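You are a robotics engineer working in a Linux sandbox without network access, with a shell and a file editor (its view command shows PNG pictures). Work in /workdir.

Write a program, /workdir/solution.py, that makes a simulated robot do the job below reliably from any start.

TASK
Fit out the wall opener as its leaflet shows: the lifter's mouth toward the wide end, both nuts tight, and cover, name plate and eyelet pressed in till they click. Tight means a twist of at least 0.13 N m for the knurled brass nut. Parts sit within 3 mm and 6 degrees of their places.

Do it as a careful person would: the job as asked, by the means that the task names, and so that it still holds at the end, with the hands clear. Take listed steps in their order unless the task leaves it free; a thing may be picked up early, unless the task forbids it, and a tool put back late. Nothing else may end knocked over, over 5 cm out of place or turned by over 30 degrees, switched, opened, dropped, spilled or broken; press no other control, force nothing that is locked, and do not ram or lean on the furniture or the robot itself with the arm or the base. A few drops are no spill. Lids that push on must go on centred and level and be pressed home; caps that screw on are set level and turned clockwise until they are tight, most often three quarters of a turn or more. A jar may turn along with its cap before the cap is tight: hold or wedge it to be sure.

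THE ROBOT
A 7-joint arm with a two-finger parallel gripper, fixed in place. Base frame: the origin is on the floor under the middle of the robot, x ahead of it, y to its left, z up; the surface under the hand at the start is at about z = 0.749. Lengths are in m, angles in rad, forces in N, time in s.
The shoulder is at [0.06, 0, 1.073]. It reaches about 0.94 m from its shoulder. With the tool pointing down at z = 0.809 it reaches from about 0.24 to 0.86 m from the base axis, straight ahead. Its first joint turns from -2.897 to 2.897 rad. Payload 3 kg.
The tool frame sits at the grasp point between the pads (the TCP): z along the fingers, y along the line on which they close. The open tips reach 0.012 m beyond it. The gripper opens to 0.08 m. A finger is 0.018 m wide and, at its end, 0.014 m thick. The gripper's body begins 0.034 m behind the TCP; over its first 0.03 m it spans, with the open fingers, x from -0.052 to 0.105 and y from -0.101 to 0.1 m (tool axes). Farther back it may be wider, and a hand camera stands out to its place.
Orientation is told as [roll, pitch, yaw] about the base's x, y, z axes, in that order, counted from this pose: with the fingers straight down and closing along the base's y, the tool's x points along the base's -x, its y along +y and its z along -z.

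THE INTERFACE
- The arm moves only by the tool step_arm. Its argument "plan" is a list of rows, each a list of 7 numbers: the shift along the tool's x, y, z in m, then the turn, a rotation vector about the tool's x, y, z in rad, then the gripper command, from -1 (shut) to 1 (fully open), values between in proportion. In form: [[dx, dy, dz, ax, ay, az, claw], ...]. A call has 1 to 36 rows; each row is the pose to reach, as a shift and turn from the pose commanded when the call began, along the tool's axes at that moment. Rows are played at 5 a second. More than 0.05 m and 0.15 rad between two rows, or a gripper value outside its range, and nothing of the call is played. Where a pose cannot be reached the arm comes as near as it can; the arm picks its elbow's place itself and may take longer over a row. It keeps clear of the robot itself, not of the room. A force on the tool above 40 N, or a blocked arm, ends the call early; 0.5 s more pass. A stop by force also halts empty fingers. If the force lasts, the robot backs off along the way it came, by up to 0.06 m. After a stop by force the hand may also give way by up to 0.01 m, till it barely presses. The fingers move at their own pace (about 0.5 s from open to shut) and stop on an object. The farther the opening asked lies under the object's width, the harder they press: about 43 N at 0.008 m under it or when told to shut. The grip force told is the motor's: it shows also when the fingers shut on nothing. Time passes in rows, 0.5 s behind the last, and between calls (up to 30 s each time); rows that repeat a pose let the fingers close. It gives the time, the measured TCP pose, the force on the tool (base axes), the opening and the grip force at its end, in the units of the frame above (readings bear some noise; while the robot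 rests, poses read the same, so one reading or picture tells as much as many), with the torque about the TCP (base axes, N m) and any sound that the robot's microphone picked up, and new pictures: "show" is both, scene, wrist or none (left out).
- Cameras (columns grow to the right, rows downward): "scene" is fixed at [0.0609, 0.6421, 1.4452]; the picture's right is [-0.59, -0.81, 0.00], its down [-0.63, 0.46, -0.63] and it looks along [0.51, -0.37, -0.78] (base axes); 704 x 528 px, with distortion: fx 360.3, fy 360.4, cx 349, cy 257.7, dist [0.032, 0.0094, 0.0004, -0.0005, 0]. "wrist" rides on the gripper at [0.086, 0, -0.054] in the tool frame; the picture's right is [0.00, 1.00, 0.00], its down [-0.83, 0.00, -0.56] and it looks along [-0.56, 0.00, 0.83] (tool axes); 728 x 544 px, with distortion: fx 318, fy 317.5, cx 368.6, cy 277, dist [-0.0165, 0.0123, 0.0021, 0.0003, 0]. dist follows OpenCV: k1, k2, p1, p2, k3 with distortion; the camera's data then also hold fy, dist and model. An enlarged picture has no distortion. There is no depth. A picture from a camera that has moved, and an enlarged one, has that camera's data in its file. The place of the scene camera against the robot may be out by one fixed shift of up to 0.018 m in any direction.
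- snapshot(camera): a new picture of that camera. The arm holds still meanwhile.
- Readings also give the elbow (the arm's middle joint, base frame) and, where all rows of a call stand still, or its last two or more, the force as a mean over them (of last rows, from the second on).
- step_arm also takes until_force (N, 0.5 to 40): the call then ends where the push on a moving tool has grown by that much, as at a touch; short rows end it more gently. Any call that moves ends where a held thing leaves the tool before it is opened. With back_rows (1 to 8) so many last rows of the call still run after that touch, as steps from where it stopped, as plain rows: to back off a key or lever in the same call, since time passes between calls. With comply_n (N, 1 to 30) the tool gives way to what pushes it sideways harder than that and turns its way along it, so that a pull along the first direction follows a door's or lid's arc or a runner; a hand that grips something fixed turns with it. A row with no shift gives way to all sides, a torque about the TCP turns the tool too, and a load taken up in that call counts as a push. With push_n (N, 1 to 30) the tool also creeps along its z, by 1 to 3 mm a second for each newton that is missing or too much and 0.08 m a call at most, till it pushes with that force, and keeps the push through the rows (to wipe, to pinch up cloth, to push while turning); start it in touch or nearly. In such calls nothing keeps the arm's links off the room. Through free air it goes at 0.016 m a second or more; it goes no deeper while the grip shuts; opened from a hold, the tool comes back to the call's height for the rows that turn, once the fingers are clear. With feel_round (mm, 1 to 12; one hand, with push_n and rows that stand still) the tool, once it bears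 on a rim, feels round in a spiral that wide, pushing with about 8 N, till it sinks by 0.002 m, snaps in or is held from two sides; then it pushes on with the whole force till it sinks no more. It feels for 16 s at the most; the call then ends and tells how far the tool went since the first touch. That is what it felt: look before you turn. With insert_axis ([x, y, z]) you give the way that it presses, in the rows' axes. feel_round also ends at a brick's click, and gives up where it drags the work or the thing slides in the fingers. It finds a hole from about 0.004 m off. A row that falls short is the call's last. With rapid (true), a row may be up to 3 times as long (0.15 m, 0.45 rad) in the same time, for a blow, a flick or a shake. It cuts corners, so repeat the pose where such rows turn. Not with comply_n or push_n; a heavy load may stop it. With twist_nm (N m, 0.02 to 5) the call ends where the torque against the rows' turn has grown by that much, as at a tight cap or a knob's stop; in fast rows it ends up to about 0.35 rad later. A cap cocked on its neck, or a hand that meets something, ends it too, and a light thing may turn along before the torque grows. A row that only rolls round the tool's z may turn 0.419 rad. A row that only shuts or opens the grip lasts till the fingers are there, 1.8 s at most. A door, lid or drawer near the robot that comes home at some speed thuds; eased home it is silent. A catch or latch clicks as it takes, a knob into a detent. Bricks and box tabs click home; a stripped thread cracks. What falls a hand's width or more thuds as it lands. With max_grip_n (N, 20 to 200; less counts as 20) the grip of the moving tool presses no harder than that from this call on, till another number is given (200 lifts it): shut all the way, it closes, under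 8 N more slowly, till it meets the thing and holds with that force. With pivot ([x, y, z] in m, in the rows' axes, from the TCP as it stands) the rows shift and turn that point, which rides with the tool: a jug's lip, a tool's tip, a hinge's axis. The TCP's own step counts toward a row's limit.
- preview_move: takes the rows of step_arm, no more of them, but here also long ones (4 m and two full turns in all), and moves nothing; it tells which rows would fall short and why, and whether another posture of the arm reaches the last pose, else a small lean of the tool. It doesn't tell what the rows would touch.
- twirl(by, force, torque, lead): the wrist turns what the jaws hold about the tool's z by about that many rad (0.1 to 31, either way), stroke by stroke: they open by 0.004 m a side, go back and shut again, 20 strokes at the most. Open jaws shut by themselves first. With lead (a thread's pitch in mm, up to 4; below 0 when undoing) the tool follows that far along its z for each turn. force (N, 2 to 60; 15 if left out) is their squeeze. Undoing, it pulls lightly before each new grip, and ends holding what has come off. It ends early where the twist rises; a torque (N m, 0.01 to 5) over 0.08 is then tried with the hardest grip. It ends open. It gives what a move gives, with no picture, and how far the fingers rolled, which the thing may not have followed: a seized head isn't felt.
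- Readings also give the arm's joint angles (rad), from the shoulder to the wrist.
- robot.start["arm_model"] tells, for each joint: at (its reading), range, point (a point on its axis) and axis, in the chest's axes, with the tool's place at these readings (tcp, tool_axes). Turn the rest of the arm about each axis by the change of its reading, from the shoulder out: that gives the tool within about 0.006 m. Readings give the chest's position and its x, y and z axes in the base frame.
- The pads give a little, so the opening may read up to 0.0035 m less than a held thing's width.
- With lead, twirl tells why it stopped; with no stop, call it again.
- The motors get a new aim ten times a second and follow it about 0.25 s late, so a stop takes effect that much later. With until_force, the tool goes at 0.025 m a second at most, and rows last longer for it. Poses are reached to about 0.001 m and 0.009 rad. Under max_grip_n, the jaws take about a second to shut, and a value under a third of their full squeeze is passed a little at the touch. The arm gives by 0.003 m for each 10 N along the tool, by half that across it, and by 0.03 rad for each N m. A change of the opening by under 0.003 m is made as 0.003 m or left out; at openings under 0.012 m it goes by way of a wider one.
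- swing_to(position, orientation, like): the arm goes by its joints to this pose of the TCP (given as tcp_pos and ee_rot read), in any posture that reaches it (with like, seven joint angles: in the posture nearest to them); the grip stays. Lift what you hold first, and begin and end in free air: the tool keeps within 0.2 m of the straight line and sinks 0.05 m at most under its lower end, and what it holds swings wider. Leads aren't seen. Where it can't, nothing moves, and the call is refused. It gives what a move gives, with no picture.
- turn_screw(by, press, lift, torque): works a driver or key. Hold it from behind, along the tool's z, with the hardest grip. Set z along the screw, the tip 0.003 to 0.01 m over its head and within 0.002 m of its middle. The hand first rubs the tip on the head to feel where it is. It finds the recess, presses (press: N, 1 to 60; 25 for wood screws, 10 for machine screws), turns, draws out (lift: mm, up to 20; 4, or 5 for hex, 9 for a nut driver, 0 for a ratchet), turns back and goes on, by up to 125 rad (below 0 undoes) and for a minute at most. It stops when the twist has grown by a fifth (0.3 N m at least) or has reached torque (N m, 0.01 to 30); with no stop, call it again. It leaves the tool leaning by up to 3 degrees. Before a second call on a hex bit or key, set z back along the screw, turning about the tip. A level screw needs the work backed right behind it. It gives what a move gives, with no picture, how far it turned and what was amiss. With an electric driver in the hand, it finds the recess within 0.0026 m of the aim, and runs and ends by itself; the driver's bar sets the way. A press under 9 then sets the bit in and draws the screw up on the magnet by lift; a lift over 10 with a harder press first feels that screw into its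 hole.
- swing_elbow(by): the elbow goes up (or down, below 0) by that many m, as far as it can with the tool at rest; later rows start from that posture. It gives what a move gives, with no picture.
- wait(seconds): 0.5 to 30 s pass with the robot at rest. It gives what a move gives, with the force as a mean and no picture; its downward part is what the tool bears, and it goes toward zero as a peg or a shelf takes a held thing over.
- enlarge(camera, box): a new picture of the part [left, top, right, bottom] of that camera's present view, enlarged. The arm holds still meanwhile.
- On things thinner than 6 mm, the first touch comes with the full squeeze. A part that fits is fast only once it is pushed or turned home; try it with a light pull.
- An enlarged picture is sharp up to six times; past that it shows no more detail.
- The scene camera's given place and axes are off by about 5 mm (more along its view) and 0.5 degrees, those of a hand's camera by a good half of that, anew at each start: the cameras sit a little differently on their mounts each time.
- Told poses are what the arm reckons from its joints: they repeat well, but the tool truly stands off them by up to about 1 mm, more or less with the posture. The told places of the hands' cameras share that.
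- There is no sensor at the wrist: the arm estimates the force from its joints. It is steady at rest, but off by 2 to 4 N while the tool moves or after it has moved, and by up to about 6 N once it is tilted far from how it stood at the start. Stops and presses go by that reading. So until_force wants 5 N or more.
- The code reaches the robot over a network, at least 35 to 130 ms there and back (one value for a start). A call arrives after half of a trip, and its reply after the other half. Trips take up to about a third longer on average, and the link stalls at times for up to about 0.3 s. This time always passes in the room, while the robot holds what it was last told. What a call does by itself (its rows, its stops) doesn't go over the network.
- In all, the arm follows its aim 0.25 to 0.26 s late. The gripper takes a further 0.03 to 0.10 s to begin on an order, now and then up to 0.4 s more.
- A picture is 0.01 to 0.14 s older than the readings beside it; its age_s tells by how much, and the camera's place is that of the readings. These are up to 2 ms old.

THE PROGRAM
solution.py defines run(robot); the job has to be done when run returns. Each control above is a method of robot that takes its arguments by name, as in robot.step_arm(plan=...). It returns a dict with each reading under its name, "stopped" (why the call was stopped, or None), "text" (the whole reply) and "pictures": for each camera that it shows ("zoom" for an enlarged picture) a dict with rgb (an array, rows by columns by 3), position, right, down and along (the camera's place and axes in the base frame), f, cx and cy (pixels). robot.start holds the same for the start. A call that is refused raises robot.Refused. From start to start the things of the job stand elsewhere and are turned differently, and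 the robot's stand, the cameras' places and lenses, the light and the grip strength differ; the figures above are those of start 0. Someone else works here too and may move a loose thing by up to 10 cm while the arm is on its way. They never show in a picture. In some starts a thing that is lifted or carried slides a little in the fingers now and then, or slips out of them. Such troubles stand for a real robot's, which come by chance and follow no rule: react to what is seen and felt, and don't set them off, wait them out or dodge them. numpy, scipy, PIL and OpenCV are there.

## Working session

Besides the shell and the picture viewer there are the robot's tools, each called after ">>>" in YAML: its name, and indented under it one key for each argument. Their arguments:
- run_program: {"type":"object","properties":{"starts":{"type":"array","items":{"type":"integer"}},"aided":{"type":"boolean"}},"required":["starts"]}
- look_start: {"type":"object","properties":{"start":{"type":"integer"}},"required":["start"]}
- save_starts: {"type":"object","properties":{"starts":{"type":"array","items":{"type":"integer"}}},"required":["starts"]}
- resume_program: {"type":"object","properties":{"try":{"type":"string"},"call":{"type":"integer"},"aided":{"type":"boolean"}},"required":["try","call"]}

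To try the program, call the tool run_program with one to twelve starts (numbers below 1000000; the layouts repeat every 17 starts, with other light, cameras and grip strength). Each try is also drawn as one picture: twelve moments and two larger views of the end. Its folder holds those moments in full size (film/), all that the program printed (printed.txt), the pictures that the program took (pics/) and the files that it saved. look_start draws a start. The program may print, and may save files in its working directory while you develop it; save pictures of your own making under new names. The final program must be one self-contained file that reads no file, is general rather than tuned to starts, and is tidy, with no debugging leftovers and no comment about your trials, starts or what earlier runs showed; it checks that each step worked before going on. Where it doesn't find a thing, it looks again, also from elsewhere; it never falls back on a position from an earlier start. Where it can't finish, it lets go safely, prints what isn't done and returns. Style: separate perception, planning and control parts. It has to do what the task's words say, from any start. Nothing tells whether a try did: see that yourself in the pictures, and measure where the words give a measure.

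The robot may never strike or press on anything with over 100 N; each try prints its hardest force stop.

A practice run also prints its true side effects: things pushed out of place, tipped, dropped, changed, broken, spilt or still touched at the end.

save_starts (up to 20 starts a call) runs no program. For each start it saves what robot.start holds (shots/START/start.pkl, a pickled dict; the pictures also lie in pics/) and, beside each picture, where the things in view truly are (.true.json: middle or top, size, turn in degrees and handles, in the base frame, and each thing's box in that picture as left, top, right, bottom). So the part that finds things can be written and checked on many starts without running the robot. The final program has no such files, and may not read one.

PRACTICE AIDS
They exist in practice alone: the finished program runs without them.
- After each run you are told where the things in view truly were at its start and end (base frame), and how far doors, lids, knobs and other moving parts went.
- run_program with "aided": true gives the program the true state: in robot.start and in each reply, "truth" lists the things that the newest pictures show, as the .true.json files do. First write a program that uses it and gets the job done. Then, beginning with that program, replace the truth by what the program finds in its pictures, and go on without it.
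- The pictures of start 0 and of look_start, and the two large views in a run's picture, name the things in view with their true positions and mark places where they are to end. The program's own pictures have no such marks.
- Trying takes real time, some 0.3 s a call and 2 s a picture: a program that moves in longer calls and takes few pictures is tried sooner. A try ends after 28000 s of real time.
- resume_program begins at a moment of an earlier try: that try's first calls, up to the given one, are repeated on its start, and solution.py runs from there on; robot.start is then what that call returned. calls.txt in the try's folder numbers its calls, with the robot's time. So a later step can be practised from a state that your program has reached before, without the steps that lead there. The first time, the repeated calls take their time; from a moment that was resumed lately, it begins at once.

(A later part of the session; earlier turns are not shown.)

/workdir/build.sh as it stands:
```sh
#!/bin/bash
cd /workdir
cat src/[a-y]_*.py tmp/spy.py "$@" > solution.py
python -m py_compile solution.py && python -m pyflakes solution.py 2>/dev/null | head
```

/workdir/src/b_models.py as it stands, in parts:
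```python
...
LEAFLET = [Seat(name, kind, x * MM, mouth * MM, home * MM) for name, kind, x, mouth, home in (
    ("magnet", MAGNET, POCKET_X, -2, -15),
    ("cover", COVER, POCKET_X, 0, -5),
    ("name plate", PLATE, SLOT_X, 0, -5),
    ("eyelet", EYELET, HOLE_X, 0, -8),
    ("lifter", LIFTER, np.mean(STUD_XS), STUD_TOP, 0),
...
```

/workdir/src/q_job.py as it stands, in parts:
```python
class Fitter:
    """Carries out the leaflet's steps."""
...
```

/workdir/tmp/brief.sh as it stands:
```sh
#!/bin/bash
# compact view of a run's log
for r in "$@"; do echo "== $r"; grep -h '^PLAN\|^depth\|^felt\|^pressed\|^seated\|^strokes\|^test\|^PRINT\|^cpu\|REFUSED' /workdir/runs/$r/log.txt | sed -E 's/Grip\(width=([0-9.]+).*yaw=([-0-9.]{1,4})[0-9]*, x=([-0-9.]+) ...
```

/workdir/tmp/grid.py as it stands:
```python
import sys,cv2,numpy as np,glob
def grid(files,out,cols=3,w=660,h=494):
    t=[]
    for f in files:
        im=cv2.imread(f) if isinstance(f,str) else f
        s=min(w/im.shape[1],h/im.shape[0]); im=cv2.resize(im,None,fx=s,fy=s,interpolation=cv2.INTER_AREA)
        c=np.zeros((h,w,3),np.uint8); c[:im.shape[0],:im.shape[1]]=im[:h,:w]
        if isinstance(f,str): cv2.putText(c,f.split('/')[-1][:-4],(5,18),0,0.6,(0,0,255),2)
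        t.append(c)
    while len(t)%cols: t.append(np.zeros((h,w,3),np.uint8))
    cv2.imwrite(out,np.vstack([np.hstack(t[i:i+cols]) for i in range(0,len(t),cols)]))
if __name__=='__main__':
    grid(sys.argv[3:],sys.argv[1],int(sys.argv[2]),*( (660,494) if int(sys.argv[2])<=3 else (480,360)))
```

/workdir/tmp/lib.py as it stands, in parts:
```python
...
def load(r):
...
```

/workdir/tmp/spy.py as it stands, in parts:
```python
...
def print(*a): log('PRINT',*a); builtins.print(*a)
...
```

```bash
cd /workdir && cp -r src tmp/src_027 && cat tmp/vandal.py; cat src/a_geometry.py | head -n 60
```

```text
_line_up=Fitter.line_up; _dropped=set()
def _drop_first(self,seat):
    if seat.name in _dropped or seat.kind in (MAGNET,COVER,PLATE) and not SOFT: return _line_up(self,seat)
    _dropped.add(seat.name)
    rng=np.random.default_rng(int(abs(SPY.start['tcp_pos'][0])*1e4)+len(_dropped)); P=self.planner()
    edge=PLAQUE_OUTLINE[PLAQUE_OUTLINE[:,1]<0]*MM
    for _ in range(300):
        x=min(0.11,seat.x+rng.uniform(-0.03,0.03)); y=rng.choice([-0.091,np.interp(x,edge[:,0],edge[:,1])])+rng.uniform(-.005,.005)
        part=pose_of(apply(self.bench.plaque,(x,y,self.held_height())),yaw_of(self.arm.pose@self.held)+rng.uniform(-.3,.3))
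        goal=part@inverse(self.held)
        if seat.kind in (EYELET,NUT): goal=raised(goal@pose_of(pitch=rng.choice([0,30,40])*DEG),0.012)
        if P.allows(goal,self.grip.opening) and P.spare(goal,self.grip.opening)>0.006 and P.terrain.spare(apply(goal@self.held,self.kind.corners))>0.004: break
    self.carry(goal); log('PRINT drop',seat.name,round(x,3),round(y,3))
    self.arm.set_opening(min(0.08,self.grip.opening+0.01)); self.arm.rise(0.03); self.arm.set_opening(0.0); self.check_hold()
SOFT=True
Fitter.line_up=_drop_first
import contextlib
import functools
import itertools
from dataclasses import dataclass, replace

import cv2
import numpy as np
from scipy.optimize import least_squares
from scipy.spatial import ConvexHull, cKDTree
from scipy.spatial.transform import Rotation

MM = 1e-3
DEG = np.pi / 180
UP = np.array([0.0, 0.0, 1.0])


# ======================================================================================
# Geometry: poses are 4 x 4 matrices
# ======================================================================================

def pose_of(position=(0, 0, 0), yaw=0.0, pitch=0.0, roll=0.0):
    pose = np.eye(4)
    pose[:3, :3] = Rotation.from_euler("xyz", [roll, pitch, yaw]).as_matrix()
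    pose[:3, 3] = position
    return pose


def twist_pose(twist):
    """The pose given by a shift and a rotation vector."""
    pose = np.eye(4)
    pose[:3, :3] = Rotation.from_rotvec(twist[3:6]).as_matrix()
    pose[:3, 3] = twist[:3]
    return pose


def twist_of(pose):
    return np.r_[pose[:3, 3], Rotation.from_matrix(pose[:3, :3]).as_rotvec()]


def inverse(pose):
    result = np.eye(4)
    result[:3, :3] = pose[:3, :3].T
    result[:3, 3] = -pose[:3, :3].T @ pose[:3, 3]
    return result


def apply(pose, points):
    return np.asarray(points) @ pose[:3, :3].T + pose[:3, 3]


def shifted(pose, shift):
    result = pose.copy()
    result[:3, 3] += shift
    return result


def raised(pose, height):
    return shifted(pose, (0, 0, height))
```

```bash
cd /workdir && cat > tmp/short.py <<'EOF'

_fit=Fitter.fit
Fitter.fit=lambda self,seat,tried: _fit(self,seat,tried) if seat in LEAFLET[:3] else None
EOF
./build.sh tmp/vandal.py tmp/short.py
```

```text
(no output)
```

>>> run_program:
  starts: [26,27,12,29,30,35]
  aided: true

```text
start 26: the program ran to its end; ended at 683 s after 348 calls; force stops 0; side effects: none; picture: runs/028_start26/film.png
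truly, at the start (base frame, m): pot magnet middle [0.351, 0.639, 0.745], turned -161.0 degrees; hooded iron lifter middle [0.346, 0.514, 0.752], turned -36.0 degrees; walnut magnet cover middle [0.381, 0.31, 0.748], turned -95.0 degrees; green name plate middle [0.314, 0.349, 0.747], turned -47.0 degrees; brass hanging eyelet middle [0.277, 0.599, 0.748], turned -155.0 degrees; knurled brass nut middle [0.377, 0.398, 0.748], turned 104.0 degrees; knurled brass nut middle [0.324, 0.257, 0.748], turned -147.0 degrees; caddy end panel middle [0.385, 0.205, 0.808], turned 0.0 degrees; blue fixings pack middle [0.335, 0.78, 0.755], turned -95.0 degrees; opener plaque middle [0.53, 0.46, 0.766], turned -90.0 degrees; caddy cross divider middle [0.363, 0.16, 0.779], turned 0.0 degrees
truly, at the end (base frame, m): hooded iron lifter middle [0.371, 0.573, 0.752], turned -33.0 degrees; walnut magnet cover middle [0.53, 0.408, 0.772], turned -76.0 degrees; green name plate middle [0.531, 0.352, 0.771], turned -90.0 degrees; brass hanging eyelet middle [0.277, 0.599, 0.748], turned -155.0 degrees; knurled brass nut middle [0.376, 0.399, 0.748], turned 104.0 degrees; knurled brass nut middle [0.324, 0.257, 0.748], turned -147.0 degrees; opener plaque middle [0.53, 0.46, 0.766], turned -90.0 degrees; caddy end panel middle [0.385, 0.205, 0.808], turned 0.0 degrees; caddy cross divider middle [0.565, 0.205, 0.779], turned 0.0 degrees; leaflet middle [0.783, 0.465, 0.873], turned -87.0 degrees; caddy end panel middle [0.543, 0.16, 0.808], turned 0.0 degrees; caddy cross divider middle [0.363, 0.16, 0.779], turned 0.0 degrees; pine slat middle [0.45, 0.115, 0.758], turned -90.0 degrees
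truly, parts that move: brown carton right bottom flap turns from 90 (shut) to 0 (open) degrees: -0 at the start, -0 to -0 on the way, -0 at the end; brown carton back bottom flap turns from 90 (shut) to 0 (open) degrees: 0 at the start, 0 to 0 on the way, 0 at the end
Setback: the magnet slipped out of the fingers.
Setback: the cover slipped out of the fingers.
Setback: the cover did not click.
Setback: the fingers met something beside the cover.
Setback: the name plate slipped out of the fingers.
The wall opener is fitted out.

start 27: the program ran to its end; ended at 656 s after 332 calls; force stops 0; side effects: none; picture: runs/028_start27/film.png
truly, at the start (base frame, m): pot magnet middle [0.348, 0.312, 0.745], turned 39.0 degrees; hooded iron lifter middle [0.439, 0.695, 0.752], turned -135.0 degrees; walnut magnet cover middle [0.415, 0.384, 0.748], turned 62.0 degrees; green name plate middle [0.392, 0.581, 0.747], turned -111.0 degrees; brass hanging eyelet middle [0.386, 0.478, 0.748], turned 18.0 degrees; knurled brass nut middle [0.448, 0.517, 0.748], turned 109.0 degrees; knurled brass nut middle [0.454, 0.313, 0.748], turned 131.0 degrees; caddy end panel middle [0.435, 0.255, 0.808], turned 0.0 degrees
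truly, at the end (base frame, m): hooded iron lifter middle [0.372, 0.698, 0.752], turned -138.0 degrees; walnut magnet cover middle [0.58, 0.458, 0.772], turned 73.0 degrees; green name plate middle [0.58, 0.402, 0.771], turned -90.0 degrees; brass hanging eyelet middle [0.386, 0.478, 0.748], turned 18.0 degrees; knurled brass nut middle [0.448, 0.517, 0.748], turned 109.0 degrees; knurled brass nut middle [0.454, 0.313, 0.748], turned 131.0 degrees; opener plaque middle [0.58, 0.51, 0.766], turned -90.0 degrees; caddy end panel middle [0.435, 0.255, 0.808], turned 0.0 degrees; caddy cross divider middle [0.615, 0.255, 0.779], turned 0.0 degrees; caddy end panel middle [0.593, 0.21, 0.808], turned 0.0 degrees; leaflet middle [0.851, 0.511, 0.873], turned -88.0 degrees; caddy cross divider middle [0.413, 0.21, 0.779], turned 0.0 degrees; pine slat middle [0.5, 0.166, 0.758], turned -90.0 degrees
Setback: the magnet slipped out of the fingers.
Setback: the cover slipped out of the fingers.
Setback: the cover did not click.
Setback: the name plate slipped out of the fingers.
The wall opener is fitted out.

start 12: the program ran to its end; ended at 425 s after 228 calls; force stops 0; side effects: none; picture: runs/028_start12/film.png
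truly, at the start (base frame, m): pot magnet middle [0.531, 0.406, 0.745], turned 61.0 degrees; hooded iron lifter middle [0.326, 0.463, 0.752], turned 89.0 degrees; walnut magnet cover middle [0.55, 0.48, 0.748], turned -23.0 degrees; green name plate middle [0.248, 0.454, 0.747], turned 69.0 degrees; brass hanging eyelet middle [0.24, 0.565, 0.748], turned 107.0 degrees; knurled brass nut middle [0.478, 0.506, 0.748], turned 69.0 degrees; knurled brass nut middle [0.472, 0.46, 0.748], turned -39.0 degrees
truly, at the end (base frame, m): pot magnet middle [0.5, 0.517, 0.745], turned -101.0 degrees; hooded iron lifter middle [0.326, 0.463, 0.752], turned 89.0 degrees; walnut magnet cover middle [0.55, 0.48, 0.748], turned -23.0 degrees; green name plate middle [0.248, 0.454, 0.747], turned 69.0 degrees; brass hanging eyelet middle [0.24, 0.565, 0.748], turned 107.0 degrees; knurled brass nut middle [0.478, 0.506, 0.748], turned 69.0 degrees; knurled brass nut middle [0.472, 0.46, 0.748], turned -39.0 degrees; opener plaque middle [0.44, 0.63, 0.766], turned 0.0 degrees; leaflet middle [0.44, 0.899, 0.873], turned 0.0 degrees; caddy end panel middle [0.695, 0.485, 0.808], turned 90.0 degrees; caddy cross divider middle [0.695, 0.665, 0.779], turned 90.0 degrees; caddy end panel middle [0.74, 0.643, 0.808], turned 90.0 degrees; shipping label middle [0.06, 0.655, 0.815], turned 0.0 degrees; caddy cross divider middle [0.74, 0.463, 0.779], turned 90.0 degrees
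truly, parts that move: brown carton right wall turns from 90 (shut) to 0 (open) degrees: 2 at the start, 2 to 2 on the way, 2 at the end; brown carton right bottom flap turns from 90 (shut) to 0 (open) degrees: -0 at the start, -0 to -0 on the way, -0 at the end; brown carton right top flap turns from 90 (shut) to 0 (open) degrees: -0 at the start, -0 to -0 on the way, -0 at the end
Setback: the magnet slipped out of the fingers.
Setback: the magnet cannot be reached.
Setback: the magnet cannot be reached.
Setback: the magnet cannot be reached.
Setback: the magnet cannot be reached.
Setback: the magnet cannot be reached.
Setback: the magnet cannot be reached.
Setback: the magnet cannot be reached.
Setback: the magnet cannot be reached.
Not done: magnet, cover, name plate, eyelet, lifter, first nut, second nut.

start 29: the program ran to its end; ended at 742 s after 379 calls; force stops 0; side effects: none; picture: runs/028_start29/film.png
truly, at the start (base frame, m): pot magnet middle [0.531, 0.406, 0.745], turned 61.0 degrees; hooded iron lifter middle [0.326, 0.463, 0.752], turned 89.0 degrees; walnut magnet cover middle [0.55, 0.48, 0.748], turned -23.0 degrees; green name plate middle [0.248, 0.454, 0.747], turned 69.0 degrees; brass hanging eyelet middle [0.24, 0.565, 0.748], turned 107.0 degrees; knurled brass nut middle [0.478, 0.506, 0.748], turned 69.0 degrees; knurled brass nut middle [0.472, 0.46, 0.748], turned -39.0 degrees; round balm tin middle [0.035, 0.435, 0.754], turned 0.0 degrees; blue fixings pack middle [0.12, 0.435, 0.755], turned -5.0 degrees; cherry pocket opener middle [0.075, 0.535, 0.749], turned 3.0 degrees; shipping label middle [0.06, 0.655, 0.815], turned 0.0 degrees; brown carton right bottom flap middle [-0.11, 0.46,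 0.744], turned to -0.0 degrees (shut 90.0, open 0.0); brown carton back bottom flap middle [-0.145, 0.456, 0.751], turned to 0.0 degrees (shut 90.0, open 0.0); label feeder middle [0.06, 0.681, 0.777], turned 0.0 degrees; brown carton back wall middle [-0.145, 0.54, 0.751], turned to 178.0 degrees (shut 90.0, open 0.0)
truly, at the end (base frame, m): hooded iron lifter middle [0.326, 0.463, 0.752], turned 89.0 degrees; walnut magnet cover middle [0.493, 0.631, 0.772], turned -35.0 degrees; green name plate middle [0.549, 0.631, 0.771], turned 0.0 degrees; brass hanging eyelet middle [0.24, 0.565, 0.748], turned 107.0 degrees; knurled brass nut middle [0.478, 0.506, 0.748], turned 69.0 degrees; knurled brass nut middle [0.472, 0.46, 0.748], turned -39.0 degrees; opener plaque middle [0.441, 0.631, 0.766], turned 0.0 degrees; leaflet middle [0.44, 0.899, 0.873], turned 0.0 degrees; caddy end panel middle [0.695, 0.485, 0.808], turned 90.0 degrees; caddy cross divider middle [0.695, 0.665, 0.779], turned 90.0 degrees; caddy end panel middle [0.74, 0.643, 0.808], turned 90.0 degrees; caddy cross divider middle [0.74, 0.463, 0.779], turned 90.0 degrees; shipping label middle [0.06, 0.655, 0.815], turned 0.0 degrees
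truly, parts that move: brown carton right bottom flap turns from 90 (shut) to 0 (open) degrees: -0 at the start, -0 to -0 on the way, -0 at the end; brown carton back bottom flap turns from 90 (shut) to 0 (open) degrees: 0 at the start, 0 to 0 on the way, 0 at the end; brown carton back wall turns from 90 (shut) to 0 (open) degrees: 178 at the start, 178 to 178 on the way, 178 at the end; brown carton right wall turns from 90 (shut) to 0 (open) degrees: 2 at the start, 2 to 2 on the way, 2 at the end; brown carton right top flap turns from 90 (shut) to 0 (open) degrees: -0 at the start, -0 to -0 on the way, -0 at the end
Setback: the magnet slipped out of the fingers.
Setback: the cover slipped out of the fingers.
Setback: the cover did not click.
Setback: the name plate slipped out of the fingers.
The wall opener is fitted out.

start 30: the program ran to its end; ended at 1643 s after 692 calls; force stops 0; side effects: none; picture: runs/028_start30/film.png
truly, at the start (base frame, m): pot magnet middle [0.412, 0.443, 0.745], turned 53.0 degrees; hooded iron lifter middle [0.513, 0.713, 0.752], turned -2.0 degrees; walnut magnet cover middle [0.365, 0.359, 0.748], turned -34.0 degrees; green name plate middle [0.389, 0.517, 0.747], turned 32.0 degrees; brass hanging eyelet middle [0.457, 0.586, 0.748], turned 90.0 degrees; knurled brass nut middle [0.374, 0.581, 0.748], turned 118.0 degrees; knurled brass nut middle [0.328, 0.519, 0.748], turned -2.0 degrees; caddy end panel middle [0.435, 0.255, 0.808], turned 0.0 degrees; caddy cross divider middle [0.413, 0.21, 0.779], turned 0.0 degrees
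truly, at the end (base frame, m): hooded iron lifter middle [0.513, 0.713, 0.752], turned -2.0 degrees; walnut magnet cover middle [0.58, 0.458, 0.772], turned -47.0 degrees; green name plate middle [0.472, 0.405, 0.762], turned 179.0 degrees; brass hanging eyelet middle [0.457, 0.586, 0.748], turned 90.0 degrees; knurled brass nut middle [0.374, 0.581, 0.748], turned 118.0 degrees; knurled brass nut middle [0.328, 0.519, 0.748], turned -2.0 degrees; opener plaque middle [0.58, 0.51, 0.766], turned -90.0 degrees; caddy end panel middle [0.435, 0.255, 0.808], turned 0.0 degrees; caddy cross divider middle [0.615, 0.255, 0.779], turned 0.0 degrees; caddy end panel middle [0.593, 0.21, 0.808], turned 0.0 degrees; leaflet middle [0.851, 0.509, 0.873], turned -90.0 degrees; caddy cross divider middle [0.413, 0.21, 0.779], turned 0.0 degrees; pine slat middle [0.5, 0.166, 0.758], turned -90.0 degrees
Setback: the magnet slipped out of the fingers.
Setback: the cover slipped out of the fingers.
Setback: the name plate slipped out of the fingers.
Setback: no name plate is in sight.
Setback: no name plate is in sight.
Setback: the tumbled name plate cannot be reached.
Setback: no name plate is in sight.
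Setback: no name plate is in sight.
Setback: no name plate is in sight.
Setback: no name plate is in sight.
Setback: no name plate is in sight.
Not done: name plate, eyelet, lifter, first nut, second nut.

start 35: the program ran to its end; ended at 885 s after 513 calls; force stops 0; side effects: none; picture: runs/028_start35/film.png
truly, at the start (base frame, m): pot magnet middle [0.563, 0.623, 0.745], turned -34.0 degrees; hooded iron lifter middle [0.363, 0.464, 0.752], turned 94.0 degrees; walnut magnet cover middle [0.303, 0.205, 0.748], turned -74.0 degrees; green name plate middle [0.313, 0.357, 0.747], turned -136.0 degrees; brass hanging eyelet middle [0.375, 0.341, 0.748], turned -110.0 degrees; knurled brass nut middle [0.288, 0.267, 0.748], turned 139.0 degrees; knurled brass nut middle [0.383, 0.215, 0.748], turned 27.0 degrees; caddy end panel middle [0.385, 0.155, 0.808], turned 0.0 degrees
truly, at the end (base frame, m): hooded iron lifter middle [0.363, 0.464, 0.752], turned 94.0 degrees; walnut magnet cover middle [0.531, 0.359, 0.772], turned -69.0 degrees; green name plate middle [0.313, 0.357, 0.747], turned -136.0 degrees; brass hanging eyelet middle [0.375, 0.341, 0.748], turned -110.0 degrees; knurled brass nut middle [0.288, 0.267, 0.748], turned 139.0 degrees; knurled brass nut middle [0.383, 0.215, 0.748], turned 27.0 degrees; opener plaque middle [0.531, 0.41, 0.766], turned -90.0 degrees; caddy end panel middle [0.385, 0.155, 0.808], turned 0.0 degrees; caddy cross divider middle [0.565, 0.155, 0.779], turned 0.0 degrees; caddy end panel middle [0.543, 0.11, 0.808], turned 0.0 degrees; leaflet middle [0.801, 0.411, 0.873], turned -91.0 degrees; caddy cross divider middle [0.363, 0.11, 0.779], turned 0.0 degrees; pine slat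 middle [0.45, 0.066, 0.758], turned -90.0 degrees
truly, parts that move: brown carton right top flap turns from 90 (shut) to 0 (open) degrees: -0 at the start, -0 to -0 on the way, -0 at the end; brown carton right wall turns from 90 (shut) to 0 (open) degrees: 2 at the start, 2 to 2 on the way, 2 at the end; brown carton right bottom flap turns from 90 (shut) to 0 (open) degrees: -0 at the start, -0 to -0 on the way, -0 at the end
Setback: the magnet is no longer where it was.
Setback: the magnet slipped out of the fingers.
Setback: the magnet slipped out of the fingers.
Setback: the cover slipped out of the fingers.
Setback: the cover did not click.
Setback: the cover did not click.
Setback: the cover did not click.
Setback: the cover did not click.
Setback: the cover did not click.
Setback: the cover did not click.
Setback: the cover did not click.
Setback: the cover did not click.
Not done: cover, name plate, eyelet, lifter, first nut, second nut.
```

```bash
cd /workdir && tmp/brief.sh 028_start35 | sed 's/test //g' | cut -c1-420 | tail -n 22; cat > tmp/t59.py <<'EOF'
exec(open('/workdir/tmp/lib.py').read())
D,s=load(sys.argv[1]); last=None
for i,d in enumerate(D):
    for t in d['truth'] or []:
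        if sys.argv[2] in t['name'] and (sys.argv[2]!='magnet' or 'cover' not in t['name']):
            k=(np.round(t['centre'],3).tolist(),t.get('tilt'))
            if k!=last: print(i,d['n'],k,t.get('yaw'))
            last=k
EOF
python tmp/t59.py 028_start35 cover
```

```text
== 028_start35

PLAN magnet True w0.025 yaw0.0 x0.0 y0.0 p0.011 1.9 lean -15;PRINT Setback: the magnet is no longer where it was.;seated [0.1 0.3 2.2 -17.8 39.1 -0. ] 0.48 0.48 0.11;
PLAN magnet True w0.025 yaw0.0 x0.0 y0.0 p0.011 0.0 lean 0;
PLAN magnet True w0.025 yaw0.0 x0.0 y0.0 p0.011 0.0 lean 0;PRINT Setback: the magnet slipped out of the fingers.;seated [0.1 0.2 2.2 -27.8 28.4 0. ] 0.48 0.47 0.12;
PLAN magnet True w0.025 yaw0.0 x0.0 y0.0 p0.011 0.0 lean 0;
PLAN magnet True w0.025 yaw0.0 x0.0 y0.0 p0.011 0.0 lean 0;PRINT drop magnet 0.029 -0.066;PRINT Setback: the magnet slipped out of the fingers.;seated [0. -0.2 2.1 25.3 19. 0. ] 0.47 0.45 0.1;
PLAN right magnet w0.025 yaw0.0 x0.0 y0.0 p0.011 14.5 lean 36 -8 tilt 48 4;
PLAN magnet True w0.025 yaw0.0 x0.0 y0.0 p0.011 0.0 lean 0;
PLAN magnet True w0.025 yaw0.0 x0.0 y0.0 p0.011 0.0 lean 0;depth -1.4 0;felt False -1.4 0;seated [0.1 -0. 0.5 1.9 9. -0. ] 0.76 0.85 1.0;
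PLAN cover True w0.039799999999999995 yaw0.0 x0.0 y0.0 p0.011 4.8 lean 43;PRINT drop cover 0.047 -0.096;PRINT Setback: the cover slipped out of the fingers.;seated [0.3 0. -7.2 -3.7 -6.6 -0. ] 0.21 0.66 0.48;
PLAN cover True w0.039799999999999995 yaw0.0 x0.0 y0.0 p0.011 0.0 lean 0;depth -5.1 0;pressed 18 782.9 0;pressed 32 781.5 0;seated [-0.4 0.1 -0.2 6. 12.7 -0. ] 0.81 0.76 1.0;pressed 18 791.7 0;pressed 32 791.7 0;seated [0.1 0.8 1.1 -2.6 -9.4 0. ] 0.69 0.94 1.0;PRINT Setback: the cover did not click.;seated [0.2 0.6 1.1 -6.9 -14.4 -0. ] 0.8 0.94 1.0;pressed 18 791.6 0;pressed 32 791.6 0;seated [0.1 0.8 1.1 -6.9 -12.7 
0 1 ([0.303, 0.205, 0.748], 0) -74.0
58 198 ([0.405, 0.363, 0.748], 180) -57.0
65 218 ([0.531, 0.358, 0.788], 179) -69.0
66 225 ([0.531, 0.358, 0.772], 180) -69.0
81 331 ([0.532, 0.358, 0.772], 180) -69.0
82 341 ([0.531, 0.358, 0.772], 180) -69.0
95 418 ([0.531, 0.359, 0.772], 180) -69.0
96 437 ([0.532, 0.358, 0.772], 180) -69.0
97 447 ([0.531, 0.359, 0.772], 180) -69.0
```

```bash
cd /workdir && awk '/did not click/{c++} c==1' runs/028_start35/log.txt | cut -c1-215 | head -n 48
```

```text
PRINT Setback: the cover did not click.
   #248 step_ 2 {'max_grip_n': 200} 446.9 [0.5302, 0.358, 0.8637] [ 0.1  0.6 95.9] F [ 0.5 -1.4 -0.8] Tz 0.12 0.0512 0.0   
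   #249 step_ 4  448.4 [0.5306, 0.3573, 0.9046] [ 0.1  0.6 95.9] F [-0.3 -0.9 -1.3] Tz 0.03 0.0512 0.1   
   #250 step_ 2  449.4 [0.5309, 0.3573, 0.9402] [ 0.1  0.6 95.9] F [-1.8 -0.6 -0.1] Tz 0.01 0.0512 0.0   
   #251 swing 0  451.6 [0.4328, 0.2316, 1.0275] [-0.1 33.8 31.3] F [-0.6 -1.4  0.1] Tz -0.01 0.0512 0.1 [ 0.6  0.1 -0.   2.   0.   1.6  0. ]  
   #252 step_ 2 {'max_grip_n': 200} 452.8 [0.4331, 0.2317, 1.027] [ 0.  34.  31.3] F [-0.8 -1.6  0.2] Tz -0.04 0.0801 0.1   
   #253 snapshot wrist  pic 68
   #254 step_ 3  454.2 [0.3991, 0.2393, 1.0265] [-0.1 34.  31.3] F [ 0.5 -0.4  0.6] Tz -0.01 0.0801 0.1   
   #255 snapshot wrist  pic 69
   #256 step_ 3  455.6 [0.4249, 0.1972, 1.0271] [ 0.  34.  31.3] F [ 0.2 -0.8 -0.1] Tz 0.06 0.0801 0.0   
   #257 snapshot wrist  pic 70
   #258 swing 0  458.4 [0.4238, 0.4408, 1.028] [-0.2 33.9 49.9] F [-0.3 -1.3  0.9] Tz -0.05 0.0801 0.0 [ 0.9  0.5  0.   1.4 -0.   1.8  0. ]  
   #259 snapshot wrist  pic 71
   #260 step_ 3  460.6 [0.3883, 0.4374, 1.0261] [-0.2 33.9 49.9] F [-0.3 -2.1 -0.1] Tz 0.04 0.0801 0.2   
   #261 snapshot wrist  pic 72
   #262 step_ 3  461.9 [0.4276, 0.4058, 1.0268] [ 0.3 34.3 50.7] F [-0.9  0.  -1. ] Tz 0.2 0.0801 0.1   
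   #263 snapshot wrist  pic 73
   #264 swing 0  467.1 [0.383, 0.5711, 1.0269] [   0.    33.8 -119. ] F [ 0.4 -0.1 -0.2] Tz 0.09 0.0801 0.1 [ 1.   0.2  0.1  2.2 -0.   0.2 -3.1]  
   #265 snapshot wrist  pic 74
   #266 step_ 3  468.5 [0.3488, 0.5619, 1.0269] [   0.    33.9 -119.2] F [-0.5  1.3 -0.6] Tz -0.01 0.0801 0.0   
   #267 snapshot wrist  pic 75
   #268 step_ 3  469.9 [0.3914, 0.5365, 1.0272] [   0.    33.9 -119.2] F [-1.1  0.3 -1.1] Tz -0.09 0.0801 0.2   
   #269 snapshot wrist  pic 76
plaque [0.5298 0.4092 0.7691] -89.91 [-0.03  0.02  0.04] 0.8
seen [('lifter', [0.364, 0.464, 0.74], 0.73), ('eyelet', [0.375, 0.341, 0.74], 0.73), ('nut', [0.383, 0.216, 0.74], 0.7), ('nut', [0.287, 0.268, 0.74], 0.63), ('name plate', [0.312, 0.358, 0.74], 0.6)]
seen [('eyelet', [0.375, 0.342, 0.74], 0.76), ('lifter', [0.363, 0.465, 0.74], 0.76), ('name plate', [0.312, 0.357, 0.74], 0.73)]
seen [('nut', [0.383, 0.215, 0.74], 0.88), ('lifter', [0.363, 0.465, 0.74], 0.82), ('eyelet', [0.375, 0.342, 0.74], 0.75), ('nut', [0.288, 0.268, 0.74], 0.71), ('name plate', [0.313, 0.358, 0.74], 0.53)]
   #270 swing 0  486.1 [0.5303, 0.3572, 0.9406] [-0.1 -0.2 90. ] F [-1.5 -0.3 -1.2] Tz 0.17 0.0801 0.0 [ 0.6  0.3  0.   2.1 -0.   0.8 -0.9]  
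   #271 step_ 4  487.5 [0.5298, 0.3574, 0.8312] [ 0.1  0.  90.1] F [-1.4 -0.9  0.3] Tz 0.08 0.0801 0.0   
   #272 step_ 2 {'max_grip_n': 200} 488.5 [0.5298, 0.3574, 0.8314] [ 0.1  0.  90.1] F [-1.4 -1.   0.4] Tz 0.08 0.0801 0.0   
   #273 enlarge wrist [196, 161, 554, 428] pic 77
follow [-0.63 -0.25 -0.04  0.    0.   -0.18] 0.77
seated [  0.2   0.6   1.1  -6.9 -14.4  -0. ] 0.8 0.94 1.0
   #274 step_ 4  491.0 [0.5299, 0.3565, 0.9403] [ 0.   0.  90.1] F [ 0.3  0.2 -1.7] Tz -0.03 0.0801 0.0   
   #275 swing 0  491.8 [0.5297, 0.3578, 0.9401] [ 0.1  0.  90.1] F [ 0.4 -0.5 -1.5] Tz 0.0 0.0801 0.0 [ 0.6  0.3  0.   2.  -0.   0.8 -0.9]  
   #276 step_ 4  493.2 [0.5295, 0.3582, 0.8315] [ 0.1  0.  90.1] F [ 0.  -0.6  1. ] Tz -0.02 0.0801 0.1   
   #277 step_ 2 {'max_grip_n': 200} 494.8 [0.5295, 0.3582, 0.8315] [ 0.   0.  90.1] F [-0.1 -0.7  1. ] Tz -0.03 0.0 34.3   
   #278 step_ 24 {'until_force': 7} 500.0 [0.5301, 0.3577, 0.7917] [ 0.1  0.  90.1] F [-2.1 -0.4  0.6] Tz 0.06 0.0 34.3 [ 0.6  0.6  0.   2.  -0.   0.5 -0.9] stopped in row 23: the force on the tool changed by as muc
   #279 step_ 13 {'until_force': 18} 501.8 [0.5302, 0.3578, 0.7916] [ 0.1  0.  90.1] F [-2.2  0.4  1.1] Tz 0.05 0.0 34.7 [ 0.6  0.6  0.   2.  -0.   0.5 -0.9] stopped in row 6: the force on the tool changed by as muc
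pressed 18 791.6 0
   #280 step_ 24 {'until_force': 32} 505.6 [0.5301, 0.3578, 0.7916] [ 0.1  0.  90.1] F [-1.9 -1.5  3.2] Tz 0.06 0.0 34.9 [ 0.6  0.6  0.   2.  -0.   0.5 -0.9] stopped in row 16: the force on the tool changed by as mu
pressed 32 791.6 0
   #281 step_ 4  507.0 [0.5297, 0.3575, 0.8303] [ 0.   0.  90.1] F [-1.6 -0.4  0.1] Tz 0.09 0.0 35.1   
   #282 step_ 2 {'max_grip_n': 200} 508.4 [0.5297, 0.3576, 0.8304] [ 0.  -0.1 90.1] F [-0.8 -0.4 -0.8] Tz 0.14 0.06 0.1   
   #283 enlarge wrist [196, 163, 555, 431] pic 78
follow [-0.18  0.02 -0.08  0.    0.    0.91] 0.78
seated [  0.1   0.8   1.1  -6.9 -12.7  -0. ] 0.66 0.93 1.0
   #284 step_ 4  511.1 [0.5296, 0.3577, 0.9401] [ 0.  -0.1 90.1] F [-0.9  0.1  0.8] Tz -0.01 0.06 0.0   
```

```bash
cd /workdir && awk '/did not click/{c++} c==1' runs/028_start35/log.txt | cut -c1-260 | tail -n +49 | head -n 20; echo; grep -B14 "cover did not click" runs/028_start27/log.txt | cut -c1-200
```

```text
   #285 swing 0  512.1 [0.531, 0.3584, 0.9399] [ 0.5  0.8 96.1] F [-0.9 -0.8 -0.4] Tz 0.09 0.06 0.1 [ 0.6  0.3  0.1  2.  -0.   0.8 -1. ]  
   #286 step_ 4  513.5 [0.5307, 0.3581, 0.8246] [ 0.5  0.7 96. ] F [-1.8 -0.5  0. ] Tz -0.01 0.06 0.1   
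   #287 step_ 2 {'max_grip_n': 200} 514.7 [0.5307, 0.3581, 0.8247] [ 0.5  0.7 96. ] F [-1.9 -0.5  0.1] Tz -0.01 0.051 0.1   
   #288 step_ 4  516.2 [0.5308, 0.3582, 0.8038] [ 0.5  0.7 96. ] F [-0.5  0.6  0.3] Tz 0.05 0.051 0.0   
   #289 step_ 11 {'until_force': 9} 519.1 [0.5305, 0.3582, 0.7853] [ 0.5  0.7 96. ] F [-0.4 -2.1  0.7] Tz 0.02 0.051 0.1 [ 0.6  0.6  0.   2.  -0.   0.5 -1. ]  
   #290 step_ 2 {'max_grip_n': 200} 521.0 [0.5305, 0.3582, 0.7853] [ 0.5  0.7 96.4] F [-0.4 -1.7  0.2] Tz 0.02 0.0381 44.8   
   #291 step_ 15 {'until_force': 6} 522.9 [0.5306, 0.3583, 0.7853] [ 0.5  0.7 96.4] F [-0.8 -2.1  1.3] Tz 0.05 0.0381 45.1 [ 0.6  0.6  0.   2.  -0.   0.5 -1. ] stopped in row 3: the force on the tool changed by as much as was asked; the commanded pos 
   #292 step_ 2 {'max_grip_n': 200} 524.1 [0.5306, 0.3583, 0.7852] [ 0.5  0.7 96.4] F [-0.4 -2.   0.7] Tz 0.06 0.051 0.0   
   #293 step_ 4  525.5 [0.5311, 0.3581, 0.8251] [ 0.5  0.7 96.4] F [-0.9 -0.9 -2.1] Tz 0.1 0.051 0.2   
   #294 step_ 2 {'max_grip_n': 200} 526.5 [0.5311, 0.3581, 0.8249] [ 0.5  0.7 96.4] F [-0.8 -0.8 -2.1] Tz 0.1 0.051 0.1   
   #295 step_ 4  528.0 [0.5306, 0.3582, 0.8654] [ 0.5  0.7 96.4] F [-1.5 -0.5 -1.3] Tz -0.02 0.051 0.0   

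seated [ 0.   0.7  0.5  2.  -3.2 -0. ] 0.69 0.77 1.0
   #140 step_ 4  261.4 [0.5795, 0.4584, 0.941] [ 0.00e+00 -1.00e-01  1.05e+02] F [ 1.5 -0.4 -0.8] Tz 0.09 0.0601 0.0   
   #141 swing 0  262.4 [0.5806, 0.4587, 0.9417] [-0.3  0.1 96.3] F [-0.9 -0.5 -0.2] Tz 0.13 0.0601 0.1 [ 0.7  0.6 -0.   1.6 -0.   1.  -1. ]  
   #142 step_ 4  263.8 [0.5802, 0.4588, 0.8254] [-0.1  0.3 95.9] F [ 0.4 -0.4 -1.6] Tz 0.04 0.0601 0.0   
   #143 step_ 2 {'max_grip_n': 200} 264.8 [0.5802, 0.4588, 0.8254] [-0.1  0.3 95.9] F [ 0.4 -0.3 -1.6] Tz 0.03 0.0511 0.2   
   #144 step_ 4  266.2 [0.5801, 0.4588, 0.8037] [-0.1  0.3 95.9] F [ 0.4 -0.4  0.6] Tz 0.02 0.0511 0.0   
   #145 step_ 11 {'until_force': 9} 269.0 [0.5802, 0.4586, 0.7851] [-0.1  0.3 95.9] F [ 1.3 -1.3 -0.3] Tz 0.04 0.0511 0.1 [ 0.7  0.8  0.   1.6 -0.   0.7 -0.9]  
   #146 step_ 2 {'max_grip_n': 200} 270.2 [0.5802, 0.4585, 0.7851] [-0.2  0.3 96.3] F [ 1.2 -1.4  0.4] Tz 0.03 0.0385 33.8   
   #147 step_ 16  276.4 [0.3746, 0.4206, 0.7737] [2.000e-01 1.000e-01 1.161e+02] F [-0.1 -0.3 -0.2] Tz 0.06 0.0385 33.6 [ 0.8  0.5  0.1  2.3 -0.1  0.4 -1. ]  
   #148 step_ 9 {'until_force': 6} 278.8 [0.3745, 0.4198, 0.7609] [2.000e-01 1.000e-01 1.161e+02] F [ 0.3 -0.5  0.7] Tz 0.08 0.0385 34.2 [ 0.8  0.5  0.1  2.3 -0.1  0.3 -1. ] stopped in row 9: the forc
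   #149 step_ 2 {'max_grip_n': 200} 280.0 [0.3745, 0.4199, 0.7609] [2.000e-01 1.000e-01 1.161e+02] F [ 0.4 -0.4  0.2] Tz 0.06 0.0505 0.0   
   #150 step_ 4  281.4 [0.3749, 0.4201, 0.8006] [2.000e-01 1.000e-01 1.161e+02] F [ 0.1  0.2 -2.1] Tz -0.01 0.0505 0.0   
   #151 step_ 2 {'max_grip_n': 200} 282.4 [0.3749, 0.4201, 0.8005] [2.000e-01 1.000e-01 1.161e+02] F [ 0.1  0.2 -2.2] Tz -0.03 0.0505 0.1   
   #152 step_ 4  283.8 [0.3749, 0.42, 0.8408] [2.00e-01 1.00e-01 1.16e+02] F [ 0.2 -1.2 -1. ] Tz -0.04 0.0505 0.1   
PRINT Setback: the cover did not click.
```

```bash
cd /workdir && python tmp/t59.py 028_start30 plate; grep -n "^confirm \[('name" runs/028_start30/log.txt | cut -c1-150 | tail -n 22; cat tmp/t43.py; cat tmp/t42.py
```

```text
0 1 ([0.389, 0.517, 0.747], 0) 32.0
40 144 ([0.472, 0.405, 0.762], 80) 179.0
1030:confirm [('name plate', [0.3271, 0.1982, 0.7534], 0, 39, 0.25, 0.38)]
1041:confirm [('name plate', [0.4694, 0.4044, 0.7406], 77, 0, 0.26, 1.0)]
1046:confirm [('name plate', [0.4633, 0.3932, 0.7406], 59, 0, 0.33, 1.0)]
1051:confirm [('name plate', [0.4704, 0.3928, 0.7406], -135, 0, 0.35, 0.83)]
1085:confirm [('name plate', [0.4693, 0.3974, 0.7471], -112, 49, 0.35, 0.86)]
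1106:confirm [('name plate', [0.4881, 0.4421, 0.7442], 0, 74, 0.29, 0.39)]
1127:confirm [('name plate', [0.3472, 0.2631, 0.7478], -90, 92, 0.24, 0.2)]
1148:confirm [('name plate', [0.625, 0.3487, 0.7467], 90, 80, 0.32, 0.39)]
1169:confirm [('name plate', [0.3275, 0.2016, 0.7544], 0, 39, 0.24, 0.35)]
1193:confirm [('name plate', [0.4609, 0.4009, 0.7529], -111, 88, 0.31, 0.99)]
1201:confirm [('name plate', [0.4696, 0.4051, 0.7406], 77, 0, 0.27, 1.0)]
1206:confirm [('name plate', [0.4696, 0.4045, 0.7406], -121, 0, 0.3, 1.0)]
1211:confirm [('name plate', [0.4711, 0.3926, 0.7406], -134, 0, 0.36, 0.78)]
1267:confirm [('name plate', [0.4749, 0.3945, 0.7571], -105, 88, 0.35, 0.91)]
1288:confirm [('name plate', [0.4721, 0.4149, 0.7639], -112, 46, 0.31, 0.98)]
1309:confirm [('name plate', [0.3437, 0.2773, 0.7527], 90, 83, 0.25, 0.2)]
1333:confirm [('name plate', [0.6124, 0.3315, 0.7462], 90, 14, 0.23, 0.38)]
1354:confirm [('name plate', [0.327, 0.1973, 0.7527], 0, 39, 0.24, 0.38)]
1365:confirm [('name plate', [0.4672, 0.4022, 0.7406], -112, 0, 0.25, 1.0)]
1370:confirm [('name plate', [0.4699, 0.4044, 0.7406], 77, 0, 0.27, 1.0)]
1375:confirm [('name plate', [0.463, 0.3935, 0.7406], 59, 0, 0.32, 1.0)]
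1380:confirm [('name plate', [0.4671, 0.3961, 0.7406], -135, 0, 0.33, 0.79)]
exec(open('/workdir/tmp/t42.py').read().split("if __name__")[0])
ims=[]
for a in sys.argv[1:]:
    r,ns=a.split(':'); ns=[int(n) for n in ns.split(',')]
    for i,st,V,c,T in studies(r):
        if i in ns: ims+=[draw(v,KN[c['kind']].shape,c['pose']) if os.environ.get('DRAW') else v.rgb[...,::-1] for v in (V+V)[:4]]
grid(ims,'tmp/o.png',4,440,330)
exec(open('/workdir/tmp/lib.py').read())
def studies(r):
    D,s=load(r); m,su=mount_of(D,s)
    for i,d in enumerate(D):
        k=d.get('kept',{})
        if 'study' in k:
            st=k['study']; V=[wview(e,m) for e in D[i-st['count']+1:i+1]]
            for v in V: v.blockers+=[(seat.kind.shape,seat.pose(st['plaque'],seat.home)) for seat in LEAFLET if seat.name in st['seated']]
            T=[t for e in D[i-st['count']+1:i+1] for t in e['truth'] or [] if NAMES.get(t['name'])==st['kind'] and np.linalg.norm(np.array(t['centre'])-st['middle'])<0.03]
            T=min(T,key=lambda t:np.linalg.norm(np.array(t['centre'])-st['middle'])) if T else None
            yield i,st,V,k.get('confirm'),T
KN={k.name:k for k in KINDS}
if __name__=='__main__':
  for r in sys.argv[1:]:
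    print('==',r)
    for i,st,V,c,T in studies(r):
        mid=apply(c['pose'],KN[c['kind']].middle)
        print(i,st['kind'],st['count'],'->',c['kind'],round(c['score'],2),'tilt',round(tilt_of(c['pose'])/DEG),mid.round(3),'| truth',(T['tilt'],((mid-T['centre'])*1e3).round(1),((st['middle']-T['centre'])*1e3).round(0)) if T else None)
```

```bash
cd /workdir && python tmp/t42.py 028_start30 | head -n 14
```

```text
== 028_start30
19 magnet 4 -> magnet 0.79 tilt 0 [0.463 0.457 0.746] | truth (180, array([0.3, 0.6, 1.2]), array([ 1., -1.,  0.]))
31 cover 4 -> cover 0.86 tilt 0 [0.512 0.464 0.777] | truth (0, array([-0.2,  0.4, -0.4]), array([ -1.,   1., -11.]))
45 name plate 4 -> name plate 0.27 tilt 49 [0.468 0.403 0.753] | truth (80, array([-3.9, -2. , -9.5]), array([ -8., -11., -14.]))
49 name plate 4 -> name plate 0.3 tilt 46 [0.469 0.411 0.771] | truth (80, array([-2.5,  6.5,  8.8]), array([ -6.,  22., -14.]))
53 name plate 4 -> name plate 0.14 tilt 4 [0.467 0.289 0.737] | truth None
57 name plate 4 -> name plate 0.09 tilt 5 [0.314 0.307 0.735] | truth None
62 name plate 4 -> name plate 0.05 tilt 88 [0.35  0.269 0.748] | truth None
66 name plate 4 -> name plate 0.1 tilt 39 [0.332 0.197 0.76 ] | truth None
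90 name plate 4 -> name plate 0.39 tilt 90 [0.472 0.404 0.764] | truth (80, array([-0.2, -1. ,  2.4]), array([ -7.,  -9., -14.]))
94 name plate 4 -> name plate 0.28 tilt 46 [0.467 0.412 0.769] | truth (80, array([-5.4,  7.4,  7.1]), array([ -9.,  24., -14.]))
98 name plate 4 -> name plate 0.1 tilt 103 [0.481 0.553 0.746] | truth None
102 name plate 4 -> name plate 0.05 tilt 88 [0.343 0.269 0.761] | truth None
107 name plate 4 -> name plate 0.13 tilt 96 [0.623 0.343 0.746] | truth None
```

```bash
cd /workdir && DRAW=1 python tmp/t43.py 028_start30:45,90 && cat src/c_view.py
```

```text
# ======================================================================================
# Perception: pictures and model fitting
# ======================================================================================

def told_pose(picture):
    """The camera's pose as the robot tells it, with z along its view."""
    pose = np.eye(4)
    axes = np.c_[picture["right"], picture["down"], picture["along"]]
    pose[:3, :3], pose[:3, 3] = Rotation.from_matrix(axes).as_matrix(), picture["position"]
    return pose


class View:
    """A picture with its camera's pose, and the (shape, pose) pairs known to stand in the way."""

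    def __init__(self, picture, pose, blockers=()):
        self.rgb = np.ascontiguousarray(picture["rgb"])
        self.focal = np.array([picture["f"], picture.get("fy", picture["f"])])
        self.centre = np.array([picture["cx"], picture["cy"]])
        self.distortion = picture.get("dist")
        self.pose = pose
        self.blockers = list(blockers)
        self.smooth = cv2.GaussianBlur(self.rgb.astype(np.float32), (0, 0), 0.8)
        self.field = functools.lru_cache(2)(functools.partial(edge_field, self.rgb))

    def pixels(self, local):
        """Pixels of points given in the camera's frame."""
        xy = local[..., :2] / np.maximum(local[..., 2:], 1e-3)
        if self.distortion is not None:
            k1, k2, p1, p2, k3 = self.distortion
            x, y = np.clip(xy[..., 0], -2.5, 2.5), np.clip(xy[..., 1], -2.5, 2.5)
            r = x * x + y * y
            gain = 1 + r * (k1 + r * (k2 + r * k3))
            xy = np.stack([x * gain + 2 * p1 * x * y + p2 * (r + 2 * x * x),
                           y * gain + 2 * p2 * x * y + p1 * (r + 2 * y * y)], -1)
        return self.centre + self.focal * xy

    def project(self, points):
        return self.pixels(apply(inverse(self.pose), points))

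    def inside(self, pixels, border=2):
        size = np.array(self.rgb.shape[1::-1])
        return ((pixels >= border) & (pixels < size - 1 - border)).all(-1)

    def blocked(self, points):
        eye = self.pose[:3, 3]
        hidden = np.zeros(len(points), bool)
        for shape, pose in self.blockers:
            back = inverse(pose)
            hidden |= shape.hides(apply(back, points), apply(back, eye), 0.6 * MM)
        return hidden

    def edges(self, shape, local):
        """The visible edge rows of a shape whose pose in the camera's frame is `local`,
        with their pixels, their normals in the picture and the size of a pixel there."""
        rows = shape.edges(inverse(local)[:3, 3])
        points = apply(local, rows[:, :3])
        pixels = self.pixels(points)
        ahead = self.pixels(apply(local, rows[:, :3] + 0.1 * MM * rows[:, 3:6])) - pixels
        keep = self.inside(pixels) & ~self.blocked(apply(self.pose, points))
        keep &= np.linalg.norm(ahead, axis=1) > 0.025 * MM * self.focal[0] / points[:, 2]
        normals = unit(np.c_[-ahead[:, 1], ahead[:, 0]])
        return rows[keep], pixels[keep], normals[keep], points[keep, 2] / self.focal[0]


def sample(image, pixels):
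    grid = np.asarray(pixels, np.float32)
    return cv2.remap(image, grid[..., 0], grid[..., 1], cv2.INTER_LINEAR,
                     borderMode=cv2.BORDER_REPLICATE)


def edge_field(image, sigma, knee=0.035):
    """Per pixel, the doubled direction of the colour edge there, with a length from 0 to 1."""
    levels = cv2.GaussianBlur(np.log(image.astype(np.float32) + 20), (0, 0), sigma)
    gx = cv2.Sobel(levels, cv2.CV_32F, 1, 0, scale=sigma / 8)
    gy = cv2.Sobel(levels, cv2.CV_32F, 0, 1, scale=sigma / 8)
    xx, yy, xy = (gx * gx).mean(2), (gy * gy).mean(2), (gx * gy).mean(2)
    return np.dstack([xx - yy, 2 * xy]) / (xx + yy + knee ** 2)[..., None]


def doubled(normals):
    return np.c_[normals[:, 0] ** 2 - normals[:, 1] ** 2, 2 * normals[:, 0] * normals[:, 1]]


def find_edges(view, pixels, normals, polarity, reach):
    """The offset in pixels of the best edge along each normal, and whether there is one."""
    offsets = np.arange(-reach - 1, reach + 2)
    lines = pixels[:, None] + normals[:, None] * offsets[:, None]
    across = np.c_[normals[:, 1], -normals[:, 0]][:, None]
    profile = np.mean([sample(view.smooth, lines + k * across) for k in range(-2, 3)], 0)
    slope = (profile[:, 2:] - profile[:, :-2]) / 2
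    strength = np.linalg.norm(slope, axis=2) * (polarity[:, None] * slope.sum(2) >= 0)
    peak = (strength[:, 1:-1] >= strength[:, :-2]) & (strength[:, 1:-1] > strength[:, 2:])
    merit = strength[:, 1:-1] * peak * np.exp(-(offsets[2:-2] / reach) ** 2)
    best = merit.argmax(1) + 1
    before, top, after = (strength[np.arange(len(best)), best + k] for k in (-1, 0, 1))
    fraction = np.clip(0.5 * (before - after) / np.minimum(before - 2 * top + after, -1e-6), -1, 1)
    return best - reach + fraction, (merit.max(1) > 0) & (top > 1.5 + 0.01 * profile.mean((1, 2)))


def fit_edges(views, shape, local_pose, spread, reaches):
    """Fit parameters so that the shape's edges lie on those of the pictures.

    local_pose(parameters, view) is the shape's pose in that camera's frame; the parameters
    are expected within `spread` of zero. Returns them and the share of edges that agree."""
    spread = np.asarray(spread, float)
    free = np.diag(spread)[spread > 0]
    scaled, support = np.zeros(len(free)), 0.0
    for reach in reaches:
        matches, expected = [], 0
        for view in views:
            rows, pixels, normals, size = view.edges(shape, local_pose(scaled @ free, view))
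            if len(rows):
                span = max(2, round(reach / np.median(size)))
                offset, found = find_edges(view, pixels, normals, rows[:, 6], span)
                target = (pixels * normals).sum(1) + offset
                matches.append((view, rows[found, :3], normals[found], target[found], size[found]))
                expected += len(rows)
        if sum(len(match[1]) for match in matches) < 8:
            return scaled @ free, 0.0

        def misses(values):
            return np.concatenate([
                ((view.pixels(apply(local_pose(values @ free, view), points)) * normals).sum(1)
                 - target) * size for view, points, normals, target, size in matches])

        noise = np.hypot(0.08 * MM, 0.25 * np.concatenate([match[4] for match in matches]))
        miss = misses(scaled)
        slopes = np.array([(misses(scaled + 0.01 * step) - miss) / 0.01
                           for step in np.eye(len(free))]).T
        change = np.zeros(len(free))
        for width in np.array([1, 0.6, 0.4, 0.3, 0.25, 0.25]) * reach:
            weight = 0.25 / noise ** 2 / (1 + ((miss + slopes @ change) / width) ** 2) ** 2
            weighted = slopes.T * weight
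            change = -np.linalg.solve(weighted @ slopes + np.eye(len(free)),
                                      weighted @ miss + scaled)
        scaled = scaled + change
        support = (np.abs(miss + slopes @ change) < 2.5 * noise).sum() / expected
    return scaled @ free, support


FINE_REACHES = np.array([1.2, 0.8, 0.5, 0.4, 0.35]) * MM


def fit_pose(views, shape, pose, spread, reaches=FINE_REACHES):
    """Refine a pose; `spread` tells how freely it may shift and turn along its own axes."""
    twist, support = fit_edges(views, shape, lambda t, v: inverse(v.pose) @ pose @ twist_pose(t),
                               spread, reaches)
    return pose @ twist_pose(twist), support


def search_pose(view, shape, poses, shifts, grain):
    """Of all the poses, each moved by all the shifts, the one whose edges match best."""
    back = inverse(view.pose)
    depth = apply(back, poses[0][:3, 3])[2]
    field = view.field(round(max(0.8, 0.5 * grain * view.focal[0] / depth), 1))
    moves = np.float32(shifts @ back[:3, :3].T)
    best = (-1.0, poses[0])
    for pose in poses:
        rows, pixels, normals, _ = view.edges(shape, back @ pose)
        if len(rows) < 8:
            continue
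        some = slice(None, None, max(1, len(rows) // 120))
        points = np.float32(apply(back @ pose, rows[some, :3]))
        depths = points[:, 2] + moves[:, 2:]
        maps = [np.float32(pixels[some, k] - view.focal[k] * points[:, k] / points[:, 2])
                + np.float32(view.focal[k]) * (points[:, k] + moves[:, k, None]) / depths for k in (0, 1)]
        found = cv2.remap(field, *maps, cv2.INTER_LINEAR, borderMode=cv2.BORDER_CONSTANT)
        scores = found.reshape(len(moves), -1) @ np.float32(doubled(normals[some]).ravel()) / len(points)
        if scores.max() > best[0]:
            best = (scores.max(), shifted(pose, shifts[scores.argmax()]))
    return best[1], best[0]


def shift_grid(axes, spans, grain):
    """All shifts along the given axes, up to their spans, in steps of the grain."""
    steps = [np.arange(-round(span / grain), round(span / grain) + 1) * grain for span in spans]
    return np.array(list(itertools.product(*steps))) @ np.array(axes, float)
```

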